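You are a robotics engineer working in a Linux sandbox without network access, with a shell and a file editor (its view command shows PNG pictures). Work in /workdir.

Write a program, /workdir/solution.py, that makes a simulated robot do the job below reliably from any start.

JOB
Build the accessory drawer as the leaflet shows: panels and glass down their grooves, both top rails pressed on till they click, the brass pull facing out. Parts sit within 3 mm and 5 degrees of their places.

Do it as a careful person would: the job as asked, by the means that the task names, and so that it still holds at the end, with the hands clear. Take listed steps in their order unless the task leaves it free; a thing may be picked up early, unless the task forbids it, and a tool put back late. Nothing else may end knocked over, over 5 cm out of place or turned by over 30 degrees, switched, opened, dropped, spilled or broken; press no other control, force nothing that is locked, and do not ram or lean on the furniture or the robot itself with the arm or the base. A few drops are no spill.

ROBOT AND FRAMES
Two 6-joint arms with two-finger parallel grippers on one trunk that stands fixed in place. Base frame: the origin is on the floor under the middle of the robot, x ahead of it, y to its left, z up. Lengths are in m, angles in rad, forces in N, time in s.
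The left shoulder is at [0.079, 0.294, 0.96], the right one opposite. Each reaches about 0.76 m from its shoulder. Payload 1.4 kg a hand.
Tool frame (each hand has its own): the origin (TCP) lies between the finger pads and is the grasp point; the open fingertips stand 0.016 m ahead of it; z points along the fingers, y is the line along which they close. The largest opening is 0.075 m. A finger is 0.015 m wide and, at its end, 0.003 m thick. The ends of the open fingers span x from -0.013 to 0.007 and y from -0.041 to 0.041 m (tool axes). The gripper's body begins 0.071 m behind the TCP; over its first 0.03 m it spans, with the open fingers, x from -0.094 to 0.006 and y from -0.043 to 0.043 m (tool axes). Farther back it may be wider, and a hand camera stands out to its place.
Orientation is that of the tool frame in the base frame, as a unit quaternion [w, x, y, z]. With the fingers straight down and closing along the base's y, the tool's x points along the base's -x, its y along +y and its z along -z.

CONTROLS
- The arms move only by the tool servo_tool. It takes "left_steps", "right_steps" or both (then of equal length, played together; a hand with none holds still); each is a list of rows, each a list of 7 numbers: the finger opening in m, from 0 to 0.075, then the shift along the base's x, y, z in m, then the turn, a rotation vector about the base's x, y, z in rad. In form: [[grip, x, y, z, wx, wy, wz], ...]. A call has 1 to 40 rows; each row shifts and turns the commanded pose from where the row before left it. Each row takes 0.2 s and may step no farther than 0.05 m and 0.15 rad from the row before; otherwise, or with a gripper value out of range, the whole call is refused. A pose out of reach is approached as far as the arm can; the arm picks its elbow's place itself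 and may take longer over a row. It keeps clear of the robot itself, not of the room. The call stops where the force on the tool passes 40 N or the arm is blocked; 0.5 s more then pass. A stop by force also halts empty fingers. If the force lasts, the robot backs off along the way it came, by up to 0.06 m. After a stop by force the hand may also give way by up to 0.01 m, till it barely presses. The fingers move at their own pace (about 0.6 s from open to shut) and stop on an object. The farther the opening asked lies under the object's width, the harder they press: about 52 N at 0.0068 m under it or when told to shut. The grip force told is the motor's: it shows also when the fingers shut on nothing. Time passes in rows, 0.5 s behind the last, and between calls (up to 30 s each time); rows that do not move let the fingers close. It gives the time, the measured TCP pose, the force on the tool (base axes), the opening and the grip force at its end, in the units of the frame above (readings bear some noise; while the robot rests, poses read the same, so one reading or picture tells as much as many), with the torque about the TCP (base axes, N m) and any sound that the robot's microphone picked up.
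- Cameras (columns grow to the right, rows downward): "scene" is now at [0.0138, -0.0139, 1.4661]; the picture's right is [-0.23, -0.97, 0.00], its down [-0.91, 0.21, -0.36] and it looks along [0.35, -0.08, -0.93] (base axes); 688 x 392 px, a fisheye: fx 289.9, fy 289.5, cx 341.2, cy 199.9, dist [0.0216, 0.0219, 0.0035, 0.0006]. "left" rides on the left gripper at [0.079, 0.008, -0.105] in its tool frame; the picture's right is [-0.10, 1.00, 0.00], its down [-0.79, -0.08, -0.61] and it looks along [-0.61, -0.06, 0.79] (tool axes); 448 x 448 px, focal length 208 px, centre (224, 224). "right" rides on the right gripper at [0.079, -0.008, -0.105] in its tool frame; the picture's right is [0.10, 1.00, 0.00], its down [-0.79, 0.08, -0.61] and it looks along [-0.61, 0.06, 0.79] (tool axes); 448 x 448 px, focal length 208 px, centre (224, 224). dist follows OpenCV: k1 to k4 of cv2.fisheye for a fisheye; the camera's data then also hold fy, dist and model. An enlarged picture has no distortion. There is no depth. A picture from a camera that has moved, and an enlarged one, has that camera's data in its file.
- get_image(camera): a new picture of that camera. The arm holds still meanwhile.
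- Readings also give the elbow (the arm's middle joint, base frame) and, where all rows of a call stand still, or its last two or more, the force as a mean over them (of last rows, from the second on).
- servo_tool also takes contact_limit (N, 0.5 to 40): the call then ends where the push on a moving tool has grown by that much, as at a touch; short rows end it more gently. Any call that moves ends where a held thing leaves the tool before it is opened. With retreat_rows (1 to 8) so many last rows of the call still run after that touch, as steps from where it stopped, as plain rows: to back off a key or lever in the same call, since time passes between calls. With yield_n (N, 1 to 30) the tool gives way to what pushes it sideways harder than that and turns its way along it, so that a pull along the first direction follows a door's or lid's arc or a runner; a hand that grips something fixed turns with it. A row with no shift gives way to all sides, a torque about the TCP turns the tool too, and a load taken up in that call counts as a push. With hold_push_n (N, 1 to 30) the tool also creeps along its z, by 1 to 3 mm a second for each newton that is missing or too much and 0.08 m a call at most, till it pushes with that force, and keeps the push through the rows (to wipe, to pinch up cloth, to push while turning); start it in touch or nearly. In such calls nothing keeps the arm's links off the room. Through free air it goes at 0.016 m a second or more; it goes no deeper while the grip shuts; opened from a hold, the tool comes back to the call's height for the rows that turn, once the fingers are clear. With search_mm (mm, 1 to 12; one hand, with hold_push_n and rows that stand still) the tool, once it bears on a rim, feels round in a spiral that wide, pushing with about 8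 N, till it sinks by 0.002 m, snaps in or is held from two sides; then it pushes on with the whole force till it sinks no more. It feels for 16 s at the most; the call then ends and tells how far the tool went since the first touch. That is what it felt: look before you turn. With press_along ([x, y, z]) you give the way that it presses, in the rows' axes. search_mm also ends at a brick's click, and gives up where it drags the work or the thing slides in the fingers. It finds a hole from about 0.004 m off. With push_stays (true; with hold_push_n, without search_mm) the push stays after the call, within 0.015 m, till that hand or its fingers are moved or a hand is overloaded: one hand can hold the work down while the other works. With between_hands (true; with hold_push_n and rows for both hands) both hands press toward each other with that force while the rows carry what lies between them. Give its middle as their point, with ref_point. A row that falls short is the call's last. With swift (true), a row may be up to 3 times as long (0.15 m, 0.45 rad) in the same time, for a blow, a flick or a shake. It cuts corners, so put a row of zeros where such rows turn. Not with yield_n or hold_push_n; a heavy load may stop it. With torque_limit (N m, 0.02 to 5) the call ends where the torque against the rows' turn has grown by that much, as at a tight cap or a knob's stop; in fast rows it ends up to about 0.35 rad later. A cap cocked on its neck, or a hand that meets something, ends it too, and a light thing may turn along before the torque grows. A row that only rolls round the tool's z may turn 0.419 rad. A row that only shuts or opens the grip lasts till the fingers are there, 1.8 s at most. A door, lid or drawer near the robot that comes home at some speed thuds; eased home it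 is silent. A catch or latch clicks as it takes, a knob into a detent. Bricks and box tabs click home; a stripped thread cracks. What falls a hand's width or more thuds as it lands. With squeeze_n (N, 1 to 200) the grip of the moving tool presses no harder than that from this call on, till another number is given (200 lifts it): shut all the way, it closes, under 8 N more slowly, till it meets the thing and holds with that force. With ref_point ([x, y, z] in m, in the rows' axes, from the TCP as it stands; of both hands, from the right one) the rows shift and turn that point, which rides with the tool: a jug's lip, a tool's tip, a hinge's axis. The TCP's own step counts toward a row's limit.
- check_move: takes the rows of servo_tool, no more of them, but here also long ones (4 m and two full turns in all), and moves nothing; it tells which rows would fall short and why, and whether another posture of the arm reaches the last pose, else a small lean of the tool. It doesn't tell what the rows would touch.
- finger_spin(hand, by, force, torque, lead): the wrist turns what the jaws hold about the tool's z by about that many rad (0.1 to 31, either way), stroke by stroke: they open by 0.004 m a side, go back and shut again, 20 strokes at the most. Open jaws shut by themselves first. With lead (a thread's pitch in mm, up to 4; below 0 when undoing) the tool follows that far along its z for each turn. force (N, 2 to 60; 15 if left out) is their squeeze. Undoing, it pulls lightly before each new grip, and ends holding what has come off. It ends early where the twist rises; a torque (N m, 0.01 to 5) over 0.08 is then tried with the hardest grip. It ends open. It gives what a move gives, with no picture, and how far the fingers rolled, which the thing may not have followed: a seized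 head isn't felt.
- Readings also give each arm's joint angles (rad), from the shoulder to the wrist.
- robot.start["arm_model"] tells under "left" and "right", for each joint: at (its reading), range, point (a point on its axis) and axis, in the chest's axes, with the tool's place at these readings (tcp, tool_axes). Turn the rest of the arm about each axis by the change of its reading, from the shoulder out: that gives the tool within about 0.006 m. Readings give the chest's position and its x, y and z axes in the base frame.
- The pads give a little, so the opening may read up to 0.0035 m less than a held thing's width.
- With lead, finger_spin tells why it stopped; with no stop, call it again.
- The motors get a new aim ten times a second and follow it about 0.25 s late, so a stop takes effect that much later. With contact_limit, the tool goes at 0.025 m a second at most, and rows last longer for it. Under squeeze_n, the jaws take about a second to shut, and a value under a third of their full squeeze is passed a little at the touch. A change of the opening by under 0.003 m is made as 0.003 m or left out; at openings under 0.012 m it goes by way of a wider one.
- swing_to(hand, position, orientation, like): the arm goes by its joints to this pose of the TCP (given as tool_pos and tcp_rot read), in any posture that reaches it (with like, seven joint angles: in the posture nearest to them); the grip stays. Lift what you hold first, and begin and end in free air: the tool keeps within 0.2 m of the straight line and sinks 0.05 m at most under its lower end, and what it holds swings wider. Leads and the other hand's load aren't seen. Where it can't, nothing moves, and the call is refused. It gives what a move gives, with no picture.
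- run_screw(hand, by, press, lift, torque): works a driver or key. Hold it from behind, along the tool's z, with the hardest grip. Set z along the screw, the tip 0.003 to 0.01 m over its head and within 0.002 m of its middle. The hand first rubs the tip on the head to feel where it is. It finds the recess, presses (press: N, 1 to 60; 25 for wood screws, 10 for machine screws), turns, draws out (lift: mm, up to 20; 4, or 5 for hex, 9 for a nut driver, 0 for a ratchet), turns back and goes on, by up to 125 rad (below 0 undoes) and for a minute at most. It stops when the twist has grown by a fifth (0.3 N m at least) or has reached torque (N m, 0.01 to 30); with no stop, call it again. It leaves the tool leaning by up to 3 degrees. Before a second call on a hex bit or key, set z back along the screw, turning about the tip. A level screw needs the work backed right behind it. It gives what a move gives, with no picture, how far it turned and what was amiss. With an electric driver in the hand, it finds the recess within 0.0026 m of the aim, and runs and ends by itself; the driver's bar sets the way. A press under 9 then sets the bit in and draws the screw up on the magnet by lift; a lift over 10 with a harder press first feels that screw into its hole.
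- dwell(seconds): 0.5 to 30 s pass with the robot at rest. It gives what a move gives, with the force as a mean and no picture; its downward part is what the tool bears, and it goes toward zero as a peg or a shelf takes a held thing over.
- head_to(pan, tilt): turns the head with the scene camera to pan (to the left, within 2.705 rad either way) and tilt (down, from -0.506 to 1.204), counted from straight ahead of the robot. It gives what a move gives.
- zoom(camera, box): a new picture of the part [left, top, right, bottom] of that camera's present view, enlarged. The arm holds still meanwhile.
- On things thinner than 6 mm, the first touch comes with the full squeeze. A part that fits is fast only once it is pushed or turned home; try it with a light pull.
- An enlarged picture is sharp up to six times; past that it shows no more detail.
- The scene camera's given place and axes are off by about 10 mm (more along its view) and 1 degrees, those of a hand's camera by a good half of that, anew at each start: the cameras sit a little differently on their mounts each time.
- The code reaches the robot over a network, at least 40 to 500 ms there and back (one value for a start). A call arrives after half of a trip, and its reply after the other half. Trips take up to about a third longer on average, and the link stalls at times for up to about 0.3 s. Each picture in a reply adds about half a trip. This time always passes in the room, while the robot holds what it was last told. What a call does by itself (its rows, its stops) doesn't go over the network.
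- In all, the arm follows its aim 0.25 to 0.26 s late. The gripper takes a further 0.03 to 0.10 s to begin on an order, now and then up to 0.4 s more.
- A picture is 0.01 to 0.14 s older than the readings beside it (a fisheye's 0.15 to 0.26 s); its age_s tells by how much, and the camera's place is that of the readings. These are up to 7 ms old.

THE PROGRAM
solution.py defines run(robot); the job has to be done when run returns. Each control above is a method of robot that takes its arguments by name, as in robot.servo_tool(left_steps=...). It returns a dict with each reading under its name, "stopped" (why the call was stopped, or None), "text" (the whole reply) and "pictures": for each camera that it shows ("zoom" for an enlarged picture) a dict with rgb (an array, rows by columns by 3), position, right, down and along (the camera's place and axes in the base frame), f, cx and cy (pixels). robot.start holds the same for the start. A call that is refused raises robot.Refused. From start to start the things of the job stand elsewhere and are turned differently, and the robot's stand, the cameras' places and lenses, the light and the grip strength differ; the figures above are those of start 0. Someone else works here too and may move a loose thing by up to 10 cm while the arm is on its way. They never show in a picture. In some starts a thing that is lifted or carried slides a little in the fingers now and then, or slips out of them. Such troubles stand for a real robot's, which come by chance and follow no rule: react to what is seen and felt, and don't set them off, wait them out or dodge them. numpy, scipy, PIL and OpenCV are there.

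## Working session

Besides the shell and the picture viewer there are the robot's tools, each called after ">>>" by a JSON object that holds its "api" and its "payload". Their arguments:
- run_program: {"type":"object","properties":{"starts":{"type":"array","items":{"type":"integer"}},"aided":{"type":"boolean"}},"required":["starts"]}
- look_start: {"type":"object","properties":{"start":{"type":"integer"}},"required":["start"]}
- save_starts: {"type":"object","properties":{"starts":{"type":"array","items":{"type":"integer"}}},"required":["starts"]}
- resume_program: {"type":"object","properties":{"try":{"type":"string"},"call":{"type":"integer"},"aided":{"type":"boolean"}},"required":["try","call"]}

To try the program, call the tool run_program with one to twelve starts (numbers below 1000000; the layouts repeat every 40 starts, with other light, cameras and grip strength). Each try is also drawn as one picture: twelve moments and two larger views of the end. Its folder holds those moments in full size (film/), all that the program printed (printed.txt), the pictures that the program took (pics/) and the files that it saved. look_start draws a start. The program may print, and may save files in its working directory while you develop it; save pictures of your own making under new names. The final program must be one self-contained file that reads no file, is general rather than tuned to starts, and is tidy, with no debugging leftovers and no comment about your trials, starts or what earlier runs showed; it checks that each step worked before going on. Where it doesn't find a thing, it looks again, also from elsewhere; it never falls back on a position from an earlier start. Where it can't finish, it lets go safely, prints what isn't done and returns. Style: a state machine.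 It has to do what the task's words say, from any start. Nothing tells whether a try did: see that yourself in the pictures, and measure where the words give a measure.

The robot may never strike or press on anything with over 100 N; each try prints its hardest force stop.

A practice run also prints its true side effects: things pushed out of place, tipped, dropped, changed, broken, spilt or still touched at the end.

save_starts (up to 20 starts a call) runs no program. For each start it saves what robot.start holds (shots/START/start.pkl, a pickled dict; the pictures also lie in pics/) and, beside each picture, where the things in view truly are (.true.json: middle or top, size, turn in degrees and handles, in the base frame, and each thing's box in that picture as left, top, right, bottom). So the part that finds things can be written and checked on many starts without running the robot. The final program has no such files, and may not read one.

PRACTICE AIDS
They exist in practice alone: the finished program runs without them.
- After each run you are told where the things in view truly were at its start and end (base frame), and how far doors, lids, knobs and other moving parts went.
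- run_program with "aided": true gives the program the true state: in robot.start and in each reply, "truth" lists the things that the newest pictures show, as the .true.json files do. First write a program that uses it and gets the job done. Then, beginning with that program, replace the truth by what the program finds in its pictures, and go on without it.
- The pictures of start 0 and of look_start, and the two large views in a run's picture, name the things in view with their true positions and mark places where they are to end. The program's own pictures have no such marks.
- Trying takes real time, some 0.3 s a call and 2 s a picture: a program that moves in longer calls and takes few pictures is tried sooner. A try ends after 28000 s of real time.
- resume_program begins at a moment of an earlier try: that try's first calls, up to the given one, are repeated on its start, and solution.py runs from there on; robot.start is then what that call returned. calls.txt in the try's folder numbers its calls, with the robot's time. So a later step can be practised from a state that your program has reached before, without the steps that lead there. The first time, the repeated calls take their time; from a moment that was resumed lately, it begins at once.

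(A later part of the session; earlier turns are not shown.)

View /tmp/a.png

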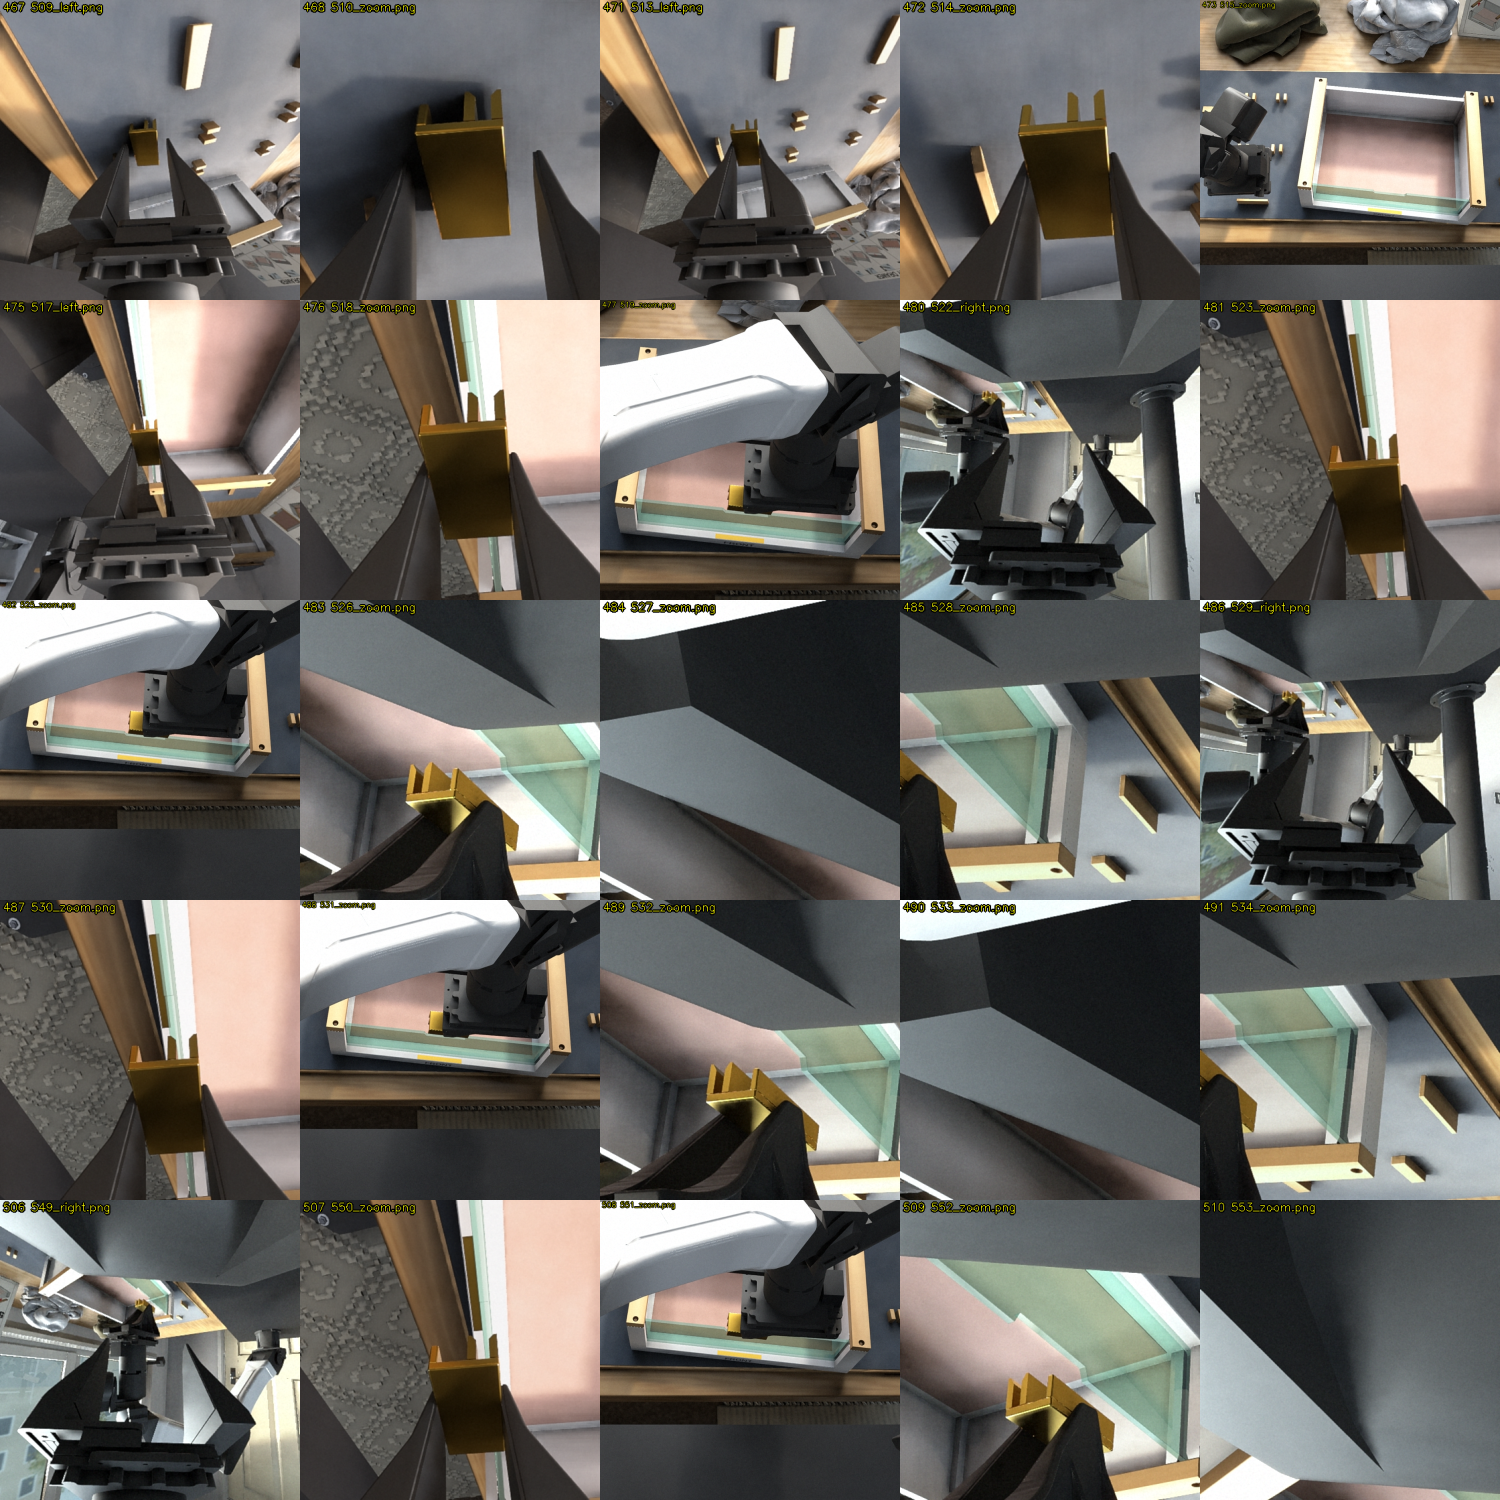

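```bash
cd /workdir && wc -l src/*.py && cat src/d_world.py
```

```text
   357 src/a_geom.py
   399 src/b_vision.py
   201 src/c_arm.py
   622 src/d_world.py
   129 src/e_move.py
   467 src/f_plan.py
   374 src/g_job.py
  2549 total
# ---------------------------------------------------------------- what is known of the scene

HALF_TURN = spot(0, 0, 0, 180)
HALF_ROLL = pose(rot_x(np.pi))


class Drawer(Body):
    name = 'drawer floor'
    doubt = DOUBT = spread([0, 0, 1.5], [5, 5, 0])
    DEPTH = 0.037
    fallen = False

    def __init__(self):
        super().__init__(drawer_shape())
        self.failures = []

    def suspicion(self, view):
        return 0


class Part(Body):
    """A loose part, and the seats in the drawer that it may take.

    DOUBT: how well its pose is known when it is first seen.
    TILTS: yaw, pitch and roll in which it may rest, in degrees.
    RESTS: rolls in which it may be laid down, upright first, each with a cost.
    SIDE_RESTS: the same for turning it over by stages, each with the roll that it settles in and the next one.
    DEPTH: how far the fingers reach down beside it.
    ENTRY: its height over the seat when the guides begin to take it.
    PLAY: how far off it may be then, lengthwise and across.
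    MOUTH: how much deeper it must be to have passed the guides' lead-in.
    FLUSH: how far over its seat it may seem to be when it is right down.
    SURE: the share of its edges that must show for it to count as found.
    overturned: whether it has proved to lie upside down, although it looks upright.
    """
    DROPPED, TUMBLED = spread([7, 3, 3], 6), spread([10, 6, 6], [14, 9, 7])
    TURNS = [np.eye(4), HALF_TURN]
    RESTS, SIDE_RESTS = [(0, 0)], []
    MOUTH, FLUSH = 0.004, 0.002
    CLICKS = False
    SURE = 0.7
    rack = None
    fallen = overturned = False

    def __init__(self, name, shape, seats):
        super().__init__(shape)
        self.name, self.seats = name, seats
        self.ends = shape.half * [[-1, 0, -1], [1, 0, -1]]
        self.half_lying = shape.half
        self.found = False
        self.done = False
        self.failures = []
        self.earlier_pictures = None

    @property
    def doubt(self):
        return self.DOUBT

    def lying_at(self, place, last):
        """Poses in which the part may lie at this place (x, y, yaw) after it left the pose `last`, and their doubt."""
        return self.tilted(flat_pose(*place, BOARD_TOP + self.half_lying[2])), self.DOUBT

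    def propped(self, frame, eye):
        """Poses with one end or both on the drawer's walls that look, from the eye, much like this level one."""
        ends = apply(frame, self.ends * [1, 0, 0])
        for heights in np.array([(95, 95), (15, 100), (100, 15), (10, 145), (145, 10)]) * MM + BOARD_TOP:
            one, other = ends + (eye - ends) * ((heights - ends[:, 2]) / (eye - ends)[:, 2])[:, None]
            x, y, z = other - one
            turn = rot_z(np.arctan2(y, x)) @ rot_y(-np.arctan2(z, np.hypot(x, y))) @ rot_z(-yaw_of(frame))
            yield pose(turn @ frame[:3, :3], (one + other) / 2)

    def lookalikes(self):
        """Other poses with nearly the same outline, which must not be taken for the present one."""
        return []

    def cues(self, plan):
        """What marks the part on a plan besides its outline, and where."""
        return 0, []

    def colour_suits(self, view):
        return 1

    def suspicion(self, view):
        """What speaks against the present pose, however well its edges fit."""
        return 0.1 * (self.world[2, 2] < 0.5)

    def offset_from(self, frame):
        """How far the two ends of the part's underside are from where they would be in that pose."""
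        return apply(inv(frame) @ self.world, self.ends) - self.ends

    def in_guides(self, frame, entry):
        """Whether the part is on its way down to that pose from the height `entry` over it, or there."""
        offset = self.offset_from(frame)
        return abs(offset[:, :2]).max() < 0.004 and -0.003 < offset[:, 2].max() < entry - self.MOUTH

    def guided_doubt(self):
        """How the part may lie in its guides."""
        length, _, height = self.shape.half / MM
        return spread(np.array([0.3 / height, 1.5 / length, 0.3 / length]) / DEG, [0.4, 0.3, 2.5])

    def slide_doubt(self):
        """How the part may have slid between the fingers that hold it."""
        to_own = twist_map(self.local)
        return to_own @ spread([0, 5, 0], [4, 0, 0.3 * self.DEPTH / MM]) @ to_own.T

    def end_boxes(self):
        box = block(-0.03, 0.03, -0.02, 0.02, -0.04, min(2 * self.shape.half[2], 0.075))
        return [apply(self.world, box + end) for end in self.ends]

    def tilted(self, frame):
        turns = Rotation.from_euler('ZYX', self.TILTS, degrees=True).as_matrix()
        return [pose(rot_z(yaw_of(frame)) @ turn, frame[:3, 3]) for turn in turns]

    def resting(self, roll):
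        """The part's pose when it touches a level plane, rolled by so many degrees."""
        frame = pose(rot_x(roll * DEG))
        return raised(frame, -apply(frame, self.shape.hull)[:, 2].min())

    def failures_here(self):
        return [task for task in self.failures if near(task.origin, self.world, 360, 30)]


class Panel(Part):
    DOUBT = spread([2, 0.3, 1.5], [6, 4, 0.5])
    TILTS = [(0, 0, 0), (0, 0, 6), (0, 0, -6)]
    DEPTH, ENTRY, PLAY = 0.03, 0.072, np.array([1.0, 0.8]) * MM
    MOUTH, FLUSH = 0.007, 0.003
    SURE = 0.6
    UPRIGHT = np.cos(16 * DEG)

    def __init__(self, name, shape, seats, rack):
        super().__init__(name, shape, seats)
        self.rack = rack
        self.half_lying = np.array([shape.half[0], shape.half[2], 0.011])

    @property
    def fallen(self):
        return self.found and self.world[2, 2] < self.UPRIGHT

    @property
    def doubt(self):
        return self.DROPPED if self.fallen or self.parent else self.DOUBT

    def likeness(self, colours):
        return (tinge(colours, GREEN) if self.shape.clear else colours.min(-1) / 60 - 1.8).clip(0, 1)

    def cues(self, plan):
        alongs = self.shape.half[0] / MM * np.array([-0.85, -0.3, 0.3, 0.85])
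        return self.likeness(plan.colour), list(product(alongs, (-20, 20)))

    def colour_suits(self, view):
        return 1 if self.world[2, 2] > self.UPRIGHT else min(1, 0.4 + self.likeness(view.colours(self, 0.7)).mean())

    def tilted(self, frame):
        if frame[2, 2] > self.UPRIGHT:
            return super().tilted(frame)
        return [frame @ pose(rot_x(roll * DEG)) for roll in (0, 18, -18, 36, -36)]

    def lying_at(self, place, last):
        """A panel topples with its top edge away from where its lower edge was."""
        frame = flat_pose(*place, BOARD_TOP + 0.018)
        side = np.copysign(1, apply(inv(frame) @ last, self.ends)[:, 1].mean())
        return self.tilted(frame @ pose(rot_x(side * 90 * DEG))), self.DROPPED

    def lookalikes(self):
        return [self.world @ pose(rot_y(np.pi))] if self.shape.clear and self.world[2, 2] < self.UPRIGHT else []


class Rail(Part):
    DOUBT = spread([12, 3, 2], [5, 5, 5])
    TILTS = [(0, 0, 0), (0, 5, 0), (0, -5, 0), (0, 0, 28), (0, 0, -28), (0, 0, 90)]
    RESTS = [(0, 0), (48, 20)]
    DEPTH, ENTRY, PLAY = 0.011, 0.009, np.array([0.6, 0.6]) * MM
    CLICKS = True

    def cues(self, plan):
        return plan.hole_map(), [(x, 0) for x in HOLES]


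class Pull(Part):
    DOUBT = spread([7, 3, 5], [4, 4, 4])
    TILTS = [(yaw, 0, roll) for yaw in (0, 180) for roll in (4, 16, 32, 90, -90, 180)]
    RESTS = [(16, 0), (38, 2), (-22, 2)]
    SIDE_RESTS = [(105, 25, 90, 38), (-108, 25, -95, -22), (90, 45, 90, 38), (-95, 45, -95, -22), (180, 60, 180, 105)]
    DEPTH, ENTRY, PLAY = 0.012, 0.0144, np.array([1.2, 0.7]) * MM
    TURNS = [np.eye(4)]
    SURE = 0.45

    @staticmethod
    def brassy(colours):
        """Brass is a deeper yellow than wood."""
        red, green, blue = np.moveaxis(colours + 10, -1, 0)
        return (np.log(green / blue * np.sqrt(green / red)) / 0.25 - 1.1).clip(0, 1)

    def likeness(self, colours):
        """The pull's top may glint white."""
        return np.maximum(self.brassy(colours), (colours[..., 1] / 20 - 11).clip(0, 1))

    def cues(self, plan):
        return self.likeness(plan.colour), [(-15, 0), (15, 0)]

    def lookalikes(self):
        return [self.world @ HALF_TURN]

    def colour_suits(self, view):
        middle, rim = view.colours(self, 0.7), view.colours(self, 1)
        return 0.4 + min(0.6, self.likeness(middle).mean(), 8 * self.brassy(rim).mean())

    def suspicion(self, view):
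        """Ribs where the plain top should be, and brass outside the outline, betray a pull that lies otherwise."""
        eye = (inv(self.world) @ view.camera.world)[1:3, 3]
        top = np.array([[(x, y, 8.75) for x in range(-18, 19, 3)] for y in np.arange(-9.5, 9.6, 0.5)]) * MM
        light = np.log(sample(view.image, view.project(apply(self.world, top))[0]).sum(-1) + 60)
        ribs = abs(np.median(light[3:] - light[:-3], 1)).max() * (eye[1] > 0.35 * norm(eye))
        around = view.project(apply(self.world, self.shape.hull * [0.8, 1.3, 1.4]))[0]
        outside = ~view.covers(self, around)
        spill = self.brassy(sample(view.image, around[None]))[0] @ outside / (outside.sum() + 1)
        return np.interp(ribs, (0.15, 0.5), (0, 0.25)) + np.clip(spill - 0.04, 0, 0.3) + 0.4 * super().suspicion(view)


def drawer_parts():
    """The parts in the leaflet's order."""
    level = FLOOR_TOP + PANEL_HALF
    sides = [spot(x, 0, level, 90) for x in (139, -139)]
    rails = [spot(x, 0, POST_TOP + 6, 90) for x in (139, -139)]
    return [Panel('back panel', panel_shape(133), [spot(0, 99, level)], spot(280, 0, PANEL_HALF, 90)),
            Panel('first side panel', panel_shape(93), sides, spot(-215, 30, PANEL_HALF, 90)),
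            Panel('second side panel', panel_shape(93), sides, spot(-280, 30, PANEL_HALF, 90)),
            Panel('glass pane', glass_shape(), [spot(0, -99, level)], spot(215, 0, PANEL_HALF, 90)),
            Rail('first top rail', rail_shape(), rails),
            Rail('second top rail', rail_shape(), rails),
            Pull('brass pull', pull_shape(), [spot(0, -105.9, level + PANEL_HALF - 11.4)])]


class World:
    """Takes pictures, and keeps the poses of the hands and of all things up to date."""
    AREA = ((0.16, 0.8), (-0.8, 0.65))

    def __init__(self, robot):
        self.robot = robot
        self.arms = [Arm(name, robot.start) for name in HANDS]
        self.head = Body()
        self.board = Body(board_shape())
        self.drawer = Drawer()
        self.parts = drawer_parts()
        self.glass = self.parts[3]
        self.table = Body(table_shape())
        self.trunk = Body(trunk_shape())
        self.clothes = Body(clothes_shape(), self.board)
        self.leaflet = Body(leaflet_shape(), self.board)
        self.clicks = 0

    @property
    def things(self):
        return [self.board, self.drawer] + [part for part in self.parts if part.found]

    @property
    def to_do(self):
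        return [part for part in self.parts if not part.done]

    def other(self, arm):
        return self.arms[1 - self.arms.index(arm)]

    def obstacles(self, *apart):
        fixtures = [self.table, self.trunk, self.clothes, self.leaflet]
        return fixtures + [thing for thing in self.things if not any(thing.rides_on(body) for body in apart)]

    def fall(self, points, *apart):
        """How far these points can sink until they meet something."""
        drops = np.arange(0, 0.4, 0.002)
        return drops[(clearance(points - drops[:, None, None] * [0, 0, 1], self.obstacles(*apart)) < 0).argmax()]

    def free_seats(self, part):
        return [seat for seat in part.seats
                if not any(other.done and near(other.local, seat, 360, 10) for other in self.parts)]

    def listen(self, reply):
        self.clicks += any(word in str(reply.get('heard')) for word in ('snap', 'click'))
        return reply

    def update(self, reading):
        self.listen(reading)
        for arm in self.arms:
            arm.update(reading)

    # pictures

    def zoom(self, name, box):
        return self.listen(self.robot.zoom(camera=name, box=[int(v) for v in box]))['pictures']['zoom']

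    def close_view(self, points, arm=None):
        """An enlarged picture of these points, from the head or from a hand."""
        name, camera = (arm.name, arm.camera) if arm else ('scene', self.head)
        lens = self.robot.start['pictures'][name]
        size = np.array(lens['rgb'].shape[1::-1])
        pixels = np.clip(to_pixels(lens, apply(inv(camera.world), points)), 0, size)
        low, high = pixels.min(0), pixels.max(0)
        half = int(np.clip((high - low).max() / 2 + 6, 40, size.min() / 2))
        middle = np.clip((low + high) // 2, half, size - half)
        return View(self.zoom(name, np.r_[middle - half, middle + half]), camera)

    def hand_views(self, arm, thing=None):
        """The hand camera's picture, and an enlarged one if they are meant to show the small pull."""
        views = [View(self.listen(self.robot.get_image(camera=arm.name))['pictures'][arm.name], arm.camera)]
        if isinstance(thing, Pull):
            views.append(self.close_view(apply(thing.world, 1.8 * thing.shape.box), arm))
        return views

    def overview(self):
        return [View(self.zoom('scene', (x, 100, x + 175, 275)), self.head) for x in (130, 260, 390)]

    # fitting

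    def fit(self, views, bodies, unknowns):
        return Fit(views, bodies, unknowns, sum((arm.bodies for arm in self.arms), self.things + [self.trunk]))

    def best_pose(self, body, frames, doubt, views):
        """Fit the body from each of these poses and keep the best, in doubt the first; returns its support."""
        results = []
        for enough in (-np.inf, 0.75):
            for frame in frames:
                body.expect(frame, doubt)
                support = self.fit(views, [body], [body]).search(enough).support()
                merit = support + 0.03 * (not results) - body.suspicion(views[0])
                results.append((merit, support, frame, (body.local, body.cov)))
            _, support, frame, state = max(results, key=lambda result: result[0])
            frames = [frame] if support < 0.75 else []
        body.expect(*state)
        return support

    def resting_pose(self, part, frames, doubt, views):
        """Fit the part, and slide it along the line of sight until it rests on something; returns its support."""
        support = self.best_pose(part, frames, doubt, views)
        if isinstance(part, Pull) and support < 0.65 and part.colour_suits(views[0]) > 0.7:
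            self.best_pose(part, [part.world] + part.tilted(part.world), doubt, views)
        if part.lookalikes():
            support = self.best_pose(part, [part.world] + part.lookalikes(), doubt / 9, views)
        sight = (part.world - views[0].camera.world)[:3, 3]
        steps = np.arange(-25, 30 if isinstance(part, Panel) else 15, 0.25)[:, None] * MM * sight / norm(sight)
        gaps = self.unrest(part, part.hull + steps[:, None])
< truncated lines 349-366 >
...= -clearance(hulls, [self.table] + self.marks())
        return np.maximum(sunk - MM, afloat - 5 * MM).clip(0)

    def observe(self, views, marks, thing=None, doubts=None):
        """Fit the thing, and the hands that took the pictures, against the marks.

        Each has a narrow doubt, and wider ones for when the narrow one explains little.
        Returns how well the thing shows, and how well the marks show to the camera that sees them worst.
        Less is asked of the head, from which the arms hide much.
        """
        cameras = [view.camera for view in views]
        arms = [arm for arm in self.arms if arm.camera in cameras]
        unknowns = {arm.hand: [arm.hand.cov + times * arm.DRIFT for times in (0, 4, 25)] for arm in arms}
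        if self.head in cameras:
            unknowns[self.drawer] = self.drawer.DOUBT / 30, self.drawer.DOUBT / 4
        if thing:
            unknowns[thing] = doubts
        starts, results = [body.local for body in unknowns], []
        for wide, enough in enumerate((0.72, 0.6, 0)):
            for (body, choices), start in zip(unknowns.items(), starts):
                body.expect(start, choices[min(wide, len(choices) - 1)])
            fit = self.fit(views, marks + [thing] * bool(thing and thing not in marks), list(unknowns)).search(0.8 if len(views) > 2 else 0.9)
            by_camera = [fit.support(marks, [view for view in views if view.camera is camera]) + 0.12 * (camera is self.head)
                         for camera in cameras]
            shows = fit.support(thing and [thing]), min(by_camera)
            results.append((fit.support() - 0.04 * wide, shows, [dict(vars(body)) for body in unknowns]))
            _, shows, states = max(results, key=lambda result: result[0])
            if min(shows) > enough:
                break
        for body, state in zip(unknowns, states):
            vars(body).update(state)
        for arm in arms:
            arm.learn() if shows[1] > 0.45 else arm.predict()
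        return shows

    # finding things

    def calibrate_hand(self, arm):
        """Find how the hand's camera sits on its mount, from the outline of the fingers."""
        view = View(self.zoom(arm.name, (110, 130, 340, 360)), arm.camera)
        if Fit([view], arm.fingers, [arm.camera], [arm.hand]).search().support() < 0.7:
            arm.camera.expect(arm.camera.prior, arm.camera.prior_cov)
            return False
        arm.camera.loosen(spread(0.02, 0.1))
        return True

    def find_board(self, views):
        """The board lies level, so it also tells how the head camera sits."""
        self.head.expect(told_pose(views[0].lens), spread(1, [8, 8, 14]))
        plan = Plan(views, BOARD_TOP, self.AREA, 6 * MM)
        mat = tinge(plan.colour, -AMBER), list(product((-410, -370, 370, 410), (-130, 0, 130)))
        for place in plan.find((437.5, 167.5), -AMBER, np.arange(-110, -69) * DEG, 3, *mat):
            self.head.local = self.head.prior
            self.board.expect(flat_pose(*place), spread([0, 0, 2], [20, 20, 0]))
            if Fit(views, [self.board], [self.head, self.board], []).search().support() > 0.52:
                return True
        return False

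    def find_drawer(self, views):
        yaw = yaw_of(self.drawer.world)
        plan = Plan(views, BOARD_TOP + 0.01, self.AREA, 5 * MM)
        frames = [flat_pose(*place) for place in plan.find((150, 110), -DARK, yaw + np.arange(-90, 90, 2) * DEG, 4)]
        return self.best_pose(self.drawer, frames + [self.drawer.world], spread([0, 0, 3], [9, 9, 0]), views) > 0.5

    def front_marks(self, frame):
        """How much speaks for this pose of the drawer: a brass plate on its front rim, and lettering below that."""
        view = self.close_view(apply(frame, block(-60, 60, -110, -100, 0, FLOOR_TOP) * MM))

        def against_flanks(half, ys, zs):
            xs = np.linspace(-2.2, 2.2, 89)
            points = np.array([list(product([x * half], ys, zs)) for x in xs]) * MM
            light = np.log(sample(view.image, view.project(apply(frame, points))[0]) + 10).mean(1)
            return light[abs(xs) < 1].mean(0) - light[abs(xs) > 1.25].mean(0)

        plate = against_flanks(26, range(-108, -103), [FLOOR_TOP]) @ [0, 1, -1]
        ink = -against_flanks(18, [-110], range(5, 12)).mean()
        faces_head = (inv(frame) @ self.head.world)[1, 3] < -0.3
        return np.clip(25 * plate, 0, 3) + faces_head * np.clip(25 * ink - 2, -2, 2)

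    def tell_front(self):
        """The front bears marks, and has the narrower grooves; returns whether that is plain to see."""
        frames = self.drawer.world @ Part.TURNS
        views = [self.close_view(apply(frames[0], block(x - 15, x + 15, y - 15, y + 15, 0, PIN_TOP) * MM))
                 for x in (-139, 139) for y in (-99, 99)]
        votes = [20 * self.best_pose(self.drawer, [frame], self.drawer.DOUBT / 80, views) + self.front_marks(frame)
                 for frame in frames]
        self.drawer.local = frames[np.argmax(votes)]
        return np.ptp(votes) > 0.5

    def guesses(self, part, views):
        """Sets of poses in which the part might rest, each with a doubt: as it was, in a seat or its rack, below, elsewhere."""
        last, eye = part.world, views[0].camera.world[:3, 3]
        seats = [seat for seat in self.drawer.world @ self.free_seats(part) if norm((seat - last)[:2, 3]) < 0.015]
        if part.found:
            yield [last] + part.tilted(last) + seats, part.doubt
        if seats:
            yield seats, part.guided_doubt()
        if part.rack is not None:
            rack = self.board.world @ part.rack
            yield part.tilted(rack), part.DOUBT
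            yield [rack @ shift(along) for along in (0, 0.02, -0.02)], part.DROPPED
        fall = self.fall(apply(last, part.shape.hull * [0.8, 1, 1]), part)
        if part.failures and fall > 0.02:
            yield [raised(last, -fall)], part.TUMBLED
        for place in self.places(part, views):
            frames, doubt = part.lying_at(place, last)
            yield frames, doubt
            if part.failures and not isinstance(part, Pull) and clearance(apply(frames[0], part.shape.hull), [self.drawer]) < 0.03:
                yield list(part.propped(frames[0], eye)), part.TUMBLED

    def places(self, part, views):
        """Where outlines like the part's show: after a mishap first among what has changed, then among all that is unknown."""
        half, tint = part.half_lying, -DARK if part.shape.tint is None else part.shape.tint

        def plan_of(views):
            return Plan(views, BOARD_TOP + 2 * half[2], self.AREA, 2.5 * MM)

        def best_on(plan, count):
            return plan.find(half[:2] / MM, tint, np.arange(0, np.pi, 2 * MM / half[0]), count, *part.cues(plan))

        if part.failures and part.earlier_pictures and views[0].camera is self.head:
            plan = plan_of(views)
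            plan.blank_unchanged(plan_of(View(picture, self.head) for picture in part.earlier_pictures))
            yield from best_on(plan, 2)
        plan = plan_of(views)
        standing = [ground.blocks[1:] for ground in (self.board, self.drawer)] + [self.leaflet.blocks]
        others = [other.blocks for other in self.parts if other.found and other is not part]
        plan.blank(views[0].camera.world[:3, 3], np.concatenate(standing + others))
        yield from best_on(plan, 4)

    def mere_stripe(self, rail, views):
        """How much speaks against a rail here: edges that run on past its ends, or holes turned aside without a mishap."""
        beyond = [Body(rail.shape, None, rail.world @ shift(2 * end[0])) for end in rail.ends]
        runs_on = max(self.fit(views, [body], [body]).refine().support() for body in beyond)
        return max(runs_on - 0.4, 0) + 0.15 * (abs(rail.world[2, 2]) < 0.75 and not rail.failures)

    def find_part(self, part, views, arm=None):
        """Look closely at each place where the part might be; places where it was sought in vain count less."""
        part.attach(None)
        best = (-np.inf, part.local)
        for rank, (frames, doubt) in enumerate(self.guesses(part, views)):
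            support = self.resting_pose(part, frames, doubt, [self.close_view(apply(frames[0], part.shape.box), arm)])
            if isinstance(part, Rail):
                support -= self.mere_stripe(part, views)
            merit = support - 0.15 * len(part.failures_here()) - 0.04 * rank
            if support > part.SURE and merit > best[0]:
                best = merit, part.local
            if merit > max(part.SURE + 0.1, 0.6) + 0.17 * bool(part.failures):
                break
        part.found, part.local = best[0] > -np.inf, best[1]
        return part.found

    def survey(self):
        """Find the board, the drawer and the panels, which together fix the head camera's place."""
        views = self.overview()
        if not (self.find_board(views) and self.find_drawer(views)):
            return False
        level = [self.drawer] + [part for part in self.to_do if isinstance(part, Panel) and self.find_part(part, views)]
        for thing in level:
            thing.loosen(spread([0, 0, 0.5], [4, 4, 0]))
        fit = self.fit(views, [self.board] + level, [self.head, self.board] + level).refine()
        return fit.support([self.board]) > 0.58

    def follow_drawer(self, views):
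        drawer, last = self.drawer, self.drawer.local
        if self.best_pose(drawer, [last], drawer.DOUBT, views) > 0.8 or self.find_drawer(views):
            return True
        drawer.local = last
        return False

    def follow_board(self, views):
        self.board.expect(self.board.local, spread([0, 0, 0.2], [1, 1, 0]))
        return self.fit(views, [self.board], [self.board]).refine(1.0).support() > 0.5

    def refresh(self):
        """Follow what has moved, and search for what is missing; returns whether the drawer and the board are seen."""
        views = self.overview()
        if not (self.follow_drawer(views) and self.follow_board(views)):
            return False
        for part in self.to_do:
            if self.find_part(part, views) and not part.failures:
                part.earlier_pictures = [view.lens for view in views]
        self.push_back_clothes()
        return True

    def push_back_clothes(self):
        """The space that is kept for the clothes cannot be filled where a part has come to lie."""
        farthest = max(apply(inv(self.board.world), thing.hull)[:, 1].max() for thing in self.things)
        self.clothes.local = shift(y=(farthest + 0.03 - CLOTHES_HEM * MM) * (farthest > 0.18))

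    # looking closely

    def marks(self, thing=None):
        """What stands fast, to place the hands by; the thing looked at counts only if it is held."""
        fast = [self.board, self.drawer] + [part for part in self.parts if part.done]
        return [mark for mark in fast if mark is not thing] + [thing] * bool(thing and thing.parent)

    def locate(self, arm):
        """Place the hand by its own picture; returns how well the marks show."""
        return self.observe(self.hand_views(arm), self.marks())[1]

    def glance(self, arm, thing, doubt):
        """Place the hand and the thing by the hand's own picture; returns how well the thing shows."""
        return self.observe(self.hand_views(arm, thing), self.marks(thing), thing, (doubt, doubt))[0]

    def examine(self, arm, thing):
        """A first look from the hand at the thing that it is to take; returns how well that shows."""
        if thing.parent or isinstance(thing, Panel) and (thing.failures or thing.fallen):
            views = self.hand_views(arm) + [self.close_view(thing.box)]
            shows = self.observe(views, self.marks(thing), thing, (thing.DROPPED / 2, 2 * thing.DROPPED))[0]
            if thing.lookalikes() and not thing.parent:
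                shows = self.best_pose(thing, [thing.world] + thing.lookalikes(), thing.DROPPED / 50, views)
            return shows
        if not isinstance(thing, Pull):
            return self.glance(arm, thing, thing.DOUBT / 2)
        whole, close = self.hand_views(arm, thing)
        self.observe([whole], self.marks())
        return self.resting_pose(thing, [thing.world] + thing.tilted(thing.world), thing.DOUBT, [close])

    def see_load(self, arm):
        """Find how the part lies in the hand; returns how well it and the marks show."""
        part = arm.load
        views = self.hand_views(arm, part) + [self.close_view(np.vstack([part.box, self.drawer.box]))]
        pinched = spread(0.7, 0.6)
        return self.observe(views, self.marks(part), part, [pinched + part.slide_doubt() * k for k in (0.05, 1)])

    def confirm(self, part, arms):
        """Whether the part suits its believed pose better than a reversed or tipped one; each camera judges alone."""
        believed = part.local
        views = [self.close_view(apply(part.world, 1.8 * part.shape.box), arm) for arm in [None] + arms]
        rolls = [0] if part.parent else [0, 20, -20]
        frames = [believed @ turn @ pose(rot_x(roll * DEG)) for roll, turn in product(rolls, Part.TURNS)]
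        votes = [sum(self.best_pose(part, [frame], spread(1.5, 2.5), [view]) for view in views) for frame in frames]
        self.best_pose(part, [frames[np.argmax(votes)]], part.DOUBT / 9, views)
        return near(believed, part.local, 6, 3)

    def place_by_load(self, arm, views):
        """A hand sees its own height badly, so it is first put where other cameras see its load."""
        hand = arm.hand
        seen = self.fit(views, [arm.load], [hand]).search(0.75).support() > 0.6
        hand.expect(hand.local if seen else hand.prior, hand.prior_cov)

    def compare(self, task, watcher, doubt=None):
        """Place the part against its goal, from the head and from a watching hand.

        Without a doubt given, the part is taken to be in its guides. Returns how well all shows.
        """
        part, holder = task.thing, task.thing.parent
        wide = spread(1, 3) + (part.slide_doubt() if holder else 0)
        if doubt is None:
            lifted = to_twist(inv(task.over_goal(0)) @ part.world) * [0, 1, 0, 0, 0, 1]
            part.parent, part.local, doubt = task.base, task.goal @ from_twist(lifted), part.guided_doubt()
        boxes, marks, views = part.end_boxes(), [task.base], []
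        if isinstance(part, Pull):
            boxes, marks = [np.vstack(boxes)] + self.glass.end_boxes(), [task.base, self.glass]
            views = [self.close_view(boxes[0], task.arm)]
            task.arm.loosen(spread(0.3, np.sqrt(doubt[5, 5]) / MM))
        views += [self.close_view(np.vstack(boxes))] + [self.close_view(box, watcher) for box in boxes]
        if isinstance(part, Pull) and part.parent is task.arm.hand and watcher is not task.arm:
            self.place_by_load(task.arm, views[1:3])
        shows = self.observe(views, marks, part, (doubt, wide))
        part.attach(holder)
        return min(shows)
```

```bash
cd /workdir && grep -n "def trunk_shape" -A14 src/*.py; grep -n "def lookouts" -A60 src/f_plan.py; grep -n "trunk" src/*.py; grep -n "class Fit" -A175 src/b_vision.py
```

```text
src/a_geom.py:234:def trunk_shape():
src/a_geom.py-235-    return Shape([block(-200, 150, -430, 430, 600, 872), block(-100, 70, -80, 80, 872, 1130)], coarse=500)
src/a_geom.py-236-
src/a_geom.py-237-
src/a_geom.py-238-def clothes_shape():
src/a_geom.py-239-    return Shape([block(-500, 500, CLOTHES_HEM, 600, -8, 87)], coarse=500)
src/a_geom.py-240-
src/a_geom.py-241-
src/a_geom.py-242-def leaflet_shape():
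src/a_geom.py-243-    return Shape([block(190, 700, 225, 600, -8, 260)], coarse=500)
src/a_geom.py-244-
src/a_geom.py-245-
src/a_geom.py-246-def panel_shape(half):
src/a_geom.py-247-    body = block(-half, half, -4, 4, -PANEL_HALF, PANEL_HALF)
src/a_geom.py-248-    lines = [line for y in (-4, 4) for s in (-1, 1) for line in (
427:    def lookouts(self, transfer):
428-        """Poses from which the free hand sees the part's ends meet their guides, the best first."""
429-        world, worker, part = self.world, transfer.arm, transfer.thing
430-        arm, head = world.other(worker), world.head.world[:3, 3]
431-        frames = [transfer.over_goal(height) for height in (transfer.entry, 0, transfer.entry + 0.05)]
432-        busy = [worker.posed(worker.within_reach(frame @ transfer.hold)) for frame in frames]
433-        ends = apply(frames[0], part.ends)
434-        around = np.vstack([block(-15, 15, -15, 15, -35, 25) * MM + end for end in ends])
435-
436-        def sight(eye, bodies):
437-            rays = (ends - eye) / norm(ends - eye)[:, None]
438-            seen = ~ray_hits(eye, ends, np.concatenate([body.planes for body in bodies]), 1.0, -0.008)
439-            return seen[:, None, None] * (np.eye(3) - rays[:, :, None] * rays[:, None])
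440-
441-        options = []
442-        for heading, dip, distance, aside, roll in product(range(0, 360, 15), (12, 22, 32, 42, 52),
443-                                                           (0.25, 0.3, 0.37, 0.45, 0.55), (0, 20, -20), (0, 60, -60)):
444-            way = tool_turn(heading * DEG, (90 - dip) * DEG)[:, 2]
445-            turn = rot(roll * DEG * way) @ tool_turn((heading + aside) * DEG, (75 - dip) * DEG)
446-            eye = ends.mean(0) - distance * way
447-            tool = pose(turn, eye - turn @ arm.camera.local[:3, 3])
448-            strain, seen = arm.strain(tool), apply(inv(tool @ arm.camera.local), ends)
449-            if strain < 3 and (abs(seen[:, :2]) < 0.9 * seen[:, 2:]).all() and arm.elbow_is_out(tool):
450-                bodies = arm.posed(arm.solve(tool))
451-                sights = sight(head, busy[0] + bodies) + sight(eye, busy[0] + bodies[2:4]) * 0.5 / distance + 0.05 * np.eye(3)
452-                broadside = abs(frames[0][:2, 1] @ rot_z(heading * DEG)[:2, 0])
453-                blur = np.sqrt(np.trace(inv(sights), axis1=1, axis2=2)).sum()
454-                awkward = 0.1 * strain + (distance < 0.3) + 0.5 * bool(aside) + bool(roll)
455-                behind_arm = ray_hits(eye, around, np.concatenate([link.planes for link in bodies[4:6]])).mean()
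456-                used = sum(near(tool, other, 30, 90) for other in transfer.lookouts)
457-                end_on = np.interp(broadside, (0, 0.4, 0.8, 1), (4, 0.6, 0, 0.3))
458-                options.append((blur + end_on + awkward + 15 * behind_arm + 3 * used, tool, bodies))
459-        others = sum(busy, worker.bodies) + [Body(part.shape, None, frame) for frame in frames] + world.obstacles()
460-        cramped = []
461-        for _, tool, bodies in sorted(options, key=lambda option: option[0]):
462-            free = clearance(np.vstack([body.hull for body in bodies[:4] + bodies[5:]]), others)
463-            if free > 0.045:
464-                yield tool
465-            elif free > 0.03:
466-                cramped.append(tool)
467-        yield from cramped
src/a_geom.py:234:def trunk_shape():
src/c_arm.py:96:        """Whether the elbow keeps away from the trunk at this tool pose, and on the way there from rest."""
src/d_world.py:248:        self.trunk = Body(trunk_shape())
src/d_world.py:265:        fixtures = [self.table, self.trunk, self.clothes, self.leaflet]
src/d_world.py:315:        return Fit(views, bodies, unknowns, sum((arm.bodies for arm in self.arms), self.things + [self.trunk]))
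src/f_plan.py:137:            cramped = (0.03 - clearance(apply(tools[same], hull), [self.world.trunk], 0, 0.03)) / 0.005
src/f_plan.py:364:            clearing += 600 * (0.1 - clearance(spots, hemmed_in, 0, 0.1)) + 100 * (0.04 - clearance(spots, [world.trunk], 0, 0.04))
142:class Fit:
143-    """Moves uncertain poses until the edges of the bodies lie on those in the views.
144-
145-    A guess is a change of all unknown poses, counted in their standard deviations.
146-    """
147-    TRUST = 0.15
148-
149-    def __init__(self, views, bodies, unknowns, scenery):
150-        self.views, self.bodies, self.unknowns, self.scenery = views, bodies, unknowns, scenery
151-        self.roots = [np.linalg.cholesky(u.prior_cov) for u in unknowns]
152-        self.size = 6 * len(unknowns)
153-        self.random = np.random.default_rng(0)
154-        self.labels = np.zeros((0, 2), int)
155-        self.matched = np.zeros(0)
156-
157-    @property
158-    def moved(self):
159-        return np.concatenate([np.linalg.solve(root, to_twist(inv(u.prior) @ u.local))
160-                               for u, root in zip(self.unknowns, self.roots)])
161-
162-    def move(self, guess):
163-        for unknown, root, own in zip(self.unknowns, self.roots, guess.reshape(-1, 6)):
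164-            unknown.local = unknown.prior @ from_twist(root @ own)
165-
166-    def support(self, bodies=None, views=None):
167-        """Share of the edge points that found an edge."""
168-        chosen = (np.isin(self.labels[:, 0], [self.views.index(view) for view in views or self.views])
169-                  & np.isin(self.labels[:, 1], [self.bodies.index(body) for body in bodies or self.bodies]))
170-        return self.matched[chosen].sum() / (chosen.sum() + 3)
171-
172-    def merit(self):
173-        return self.support() - 0.001 * (self.moved ** 2).sum()
174-
175-    def refine(self, *widths):
176-        for width in (*widths, 0.0, 0.0):
177-            self.improve(width)
178-        return self
179-
180-    def search(self, enough=0.9):
181-        """Settle on the nearest good fit; if it leaves much unexplained, try farther ones."""
182-        merit, best = self.refine(1.0, 0.25).merit(), self.moved
183-        if merit > enough:
184-            return self
185-        self.move(np.zeros(self.size))
186-        for width in (1.0, 0.5, 0.5):
187-            before = merit
188-            for guess in self.leaps(width):
189-                self.move(guess)
190-                if self.refine(0.25, 0.08).merit() > merit:
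191-                    merit, best = self.merit(), self.moved
192-            self.move(best)
193-            if merit > enough or (width < 1 and merit < before + 0.02):
194-                break
195-        return self.refine()
196-
197-    def slope(self, view, body, points, directions):
198-        """How far the points go along these directions in the picture for each part of a guess."""
199-        frame = view.camera.world
200-        local = apply(inv(frame), points)
201-        zoom = view.lens['f'] / local[:, 2]
202-        rate = np.c_[directions, -(directions * local[:, :2]).sum(1) / local[:, 2]] * zoom[:, None] @ frame[:3, :3].T
203-        columns = []
204-        for unknown, root in zip(self.unknowns, self.roots):
205-            sign = body.rides_on(unknown) * 1.0 - view.camera.rides_on(unknown)
206-            pull = rate @ unknown.world[:3, :3]
207-            columns.append(sign * np.c_[np.cross(apply(inv(unknown.world), points), pull), pull] @ root)
208-        return np.hstack(columns), np.hypot(0.7, 0.2 * MM * zoom)
209-
210-    def gather(self, step, most, columns_of):
211-        """For all edge points: their slope across the edge, their slack, and the given columns."""
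212-        found = {}
213-        for (v, view), (b, body) in product(enumerate(self.views), enumerate(self.bodies)):
214-            points, pixels, normals = view.edge_points(body, self.scenery, step, most)
215-            if len(points):
216-                slope, slack = self.slope(view, body, points, normals)
217-                found[v, b] = (slope, slack, *columns_of(view, body, points, pixels, normals, norm(slope), slack))
218-        self.labels = np.repeat(list(found), [len(rows[0]) for rows in found.values()], 0).reshape(-1, 2)
219-        self.matched = np.zeros(len(self.labels))
220-        return [np.concatenate(column).astype(np.float32) for column in zip(*found.values())]
221-
222-    def scatter(self, count):
223-        return self.random.normal(size=(count, self.size)) * self.random.uniform(0.4, 1.5, (count, 1))
224-
225-    def pulled(self, guesses, slope, grip, miss):
226-        """The guesses after one step toward edges that hold each point with `grip` and lie `miss` away."""
227-        exact = slope.astype(float)
228-        products = (exact[:, :, None] * exact[:, None]).reshape(len(slope), -1)
229-        stiffness = self.TRUST * (grip @ products).reshape(-1, self.size, self.size) + np.eye(self.size)
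230-        force = self.TRUST * (grip * miss) @ exact - guesses
231-        return guesses + np.linalg.solve(stiffness, force[..., None])[..., 0], stiffness
232-
233-    def best_of(self, guesses, scores, count):
234-        return guesses[np.argsort((guesses ** 2).sum(1) - 4 * self.TRUST * scores)[:count]]
235-
236-    def improve(self, width):
237-        """Look for edges across the model's edges, `width` standard deviations wide, and move onto them."""
238-        def columns_of(view, body, points, pixels, normals, sway, slack):
239-            return view.edges_near(body, pixels, normals, np.minimum(3 * width * sway + 4 * slack, 150), 6 if width else 2)
240-
241-        columns = self.gather(*((7, 150) if width else (4, 400)), columns_of)
242-        if not columns:
243-            return
244-        slope, slack, offset, weight = columns
245-        offset, weight = offset.T[:, None].copy(), weight.T[:, None].copy()
246-        start = self.moved
247-
248-        def closeness(guesses, blur, rows=slice(None)):
249-            scale = np.hypot(slack[rows], np.float32(blur * width) * norm(slope[rows]))
250-            miss = offset[..., rows] - (guesses - start).astype(np.float32) @ slope[rows].T
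251-            return 1 / (1 + (miss / scale) ** 2), miss, scale
252-
253-        def scores(guesses, blur, stride=1):
254-            rows = slice(None, None, stride)
255-            return (weight[..., rows] * closeness(guesses, blur, rows)[0]).max(0).sum(1) * stride
256-
257-        guesses = start[None]
258-        if width:
259-            tries = start + width * self.scatter(3000)
260-            guesses = np.vstack([guesses, self.best_of(tries, scores(tries, 0.15, len(slope) // 200 + 1), 60)])
261-        for blur, count in ((0.2, 61), (0.15, 61), (0.1, 40), (0.07, 24), (0.05, 16), (0.03, 12), (0.02, 8), (0.01, 1)):
262-            close, miss, scale = closeness(guesses, blur)
263-            grip = weight * (close / scale) ** 2 + 1e-12
264-            guesses, stiffness = self.pulled(guesses, slope, grip.sum(0), (grip * miss).sum(0) / grip.sum(0))
265-            guesses = self.best_of(guesses, scores(guesses, blur), count)
266-        self.matched = ((abs(closeness(guesses, 0)[1]) < 1.6 * slack) & (weight > 0.15)).any(0)[0]
267-        self.move(guesses[0])
268-        cov = inv(stiffness[0])
269-        for k, (unknown, root) in enumerate(zip(self.unknowns, self.roots)):
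270-            unknown.cov = root @ cov[6 * k:6 * k + 6, 6 * k:6 * k + 6] @ root.T
271-
272-    def leaps(self, width):
273-        """A few unlike guesses, from all that the doubts allow, that bring the model near edges of its own direction."""
274-        def columns_of(view, body, points, pixels, normals, sway, slack):
275-            ways = [self.slope(view, body, points, np.tile(axis, (len(points), 1)))[0] for axis in np.eye(2)]
276-            return pixels, normals, np.stack(ways, 1)
277-
278-        start = self.moved
279-        columns = self.gather(9, 110 // len(self.views), columns_of)
280-        if not columns:
281-            return []
282-        slope, slack, pixels, normals, ways = columns
283-        facing = np.round(np.arctan2(normals[:, 1], normals[:, 0]) * 8 / np.pi).astype(int) % 8
284-        shares = [self.labels[:, 0] == v for v in range(len(self.views))]
285-        pixels, normals = pixels @ np.complex64([1, 1j]), normals @ np.complex64([1, -1j])
286-        ways = ways.reshape(-1, self.size).T
287-
288-        def closeness(guesses, blur):
289-            spots = pixels + ((guesses - start).astype(np.float32) @ ways).view(np.complex64)
290-            gaps = np.hstack([view.to_edge(spots[:, own], facing[own]) for view, own in zip(self.views, shares)])
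291-            scale = np.hypot(1.5 * slack, np.float32(blur * width) * norm(slope))
292-            return 1 / (1 + (gaps.real ** 2 + gaps.imag ** 2) / scale ** 2), gaps, scale
293-
294-        def best(guesses, blur, count):
295-            scores = np.concatenate([closeness(some, blur)[0].sum(1) for some in np.array_split(guesses, 8)])
296-            return self.best_of(guesses, 4 * scores, count)
297-
298-        def unlike(guesses, count):
299-            shifts, kept = guesses @ (slope / slack[:, None]).T, []
300-            while len(guesses) and len(kept) < count:
301-                kept.append(guesses[0])
302-                far = ((shifts - shifts[0]) ** 2).mean(1) > 9
303-                guesses, shifts = guesses[far], shifts[far]
304-            return np.array(kept)
305-
306-        leaders, tries = start[None], start + width * self.scatter(6000)
307-        for _ in range(3):
308-            guesses = best(tries, 0.15, 200)
309-            for blur in (0.3, 0.2, 0.2, 0.15, 0.1, 0.1, 0.05):
310-                close, gaps, scale = closeness(guesses, blur)
311-                guesses = self.pulled(guesses, slope, 4 * (close / scale) ** 2, (gaps * normals).real)[0]
312-            leaders = unlike(best(np.vstack([leaders, guesses]), 0.0, None), 10)
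313-            tries = np.repeat(leaders, 200, 0) + 0.5 * width * self.scatter(200 * len(leaders))
314-        return leaders[:3]
315-
316-
317-class Plan:
```

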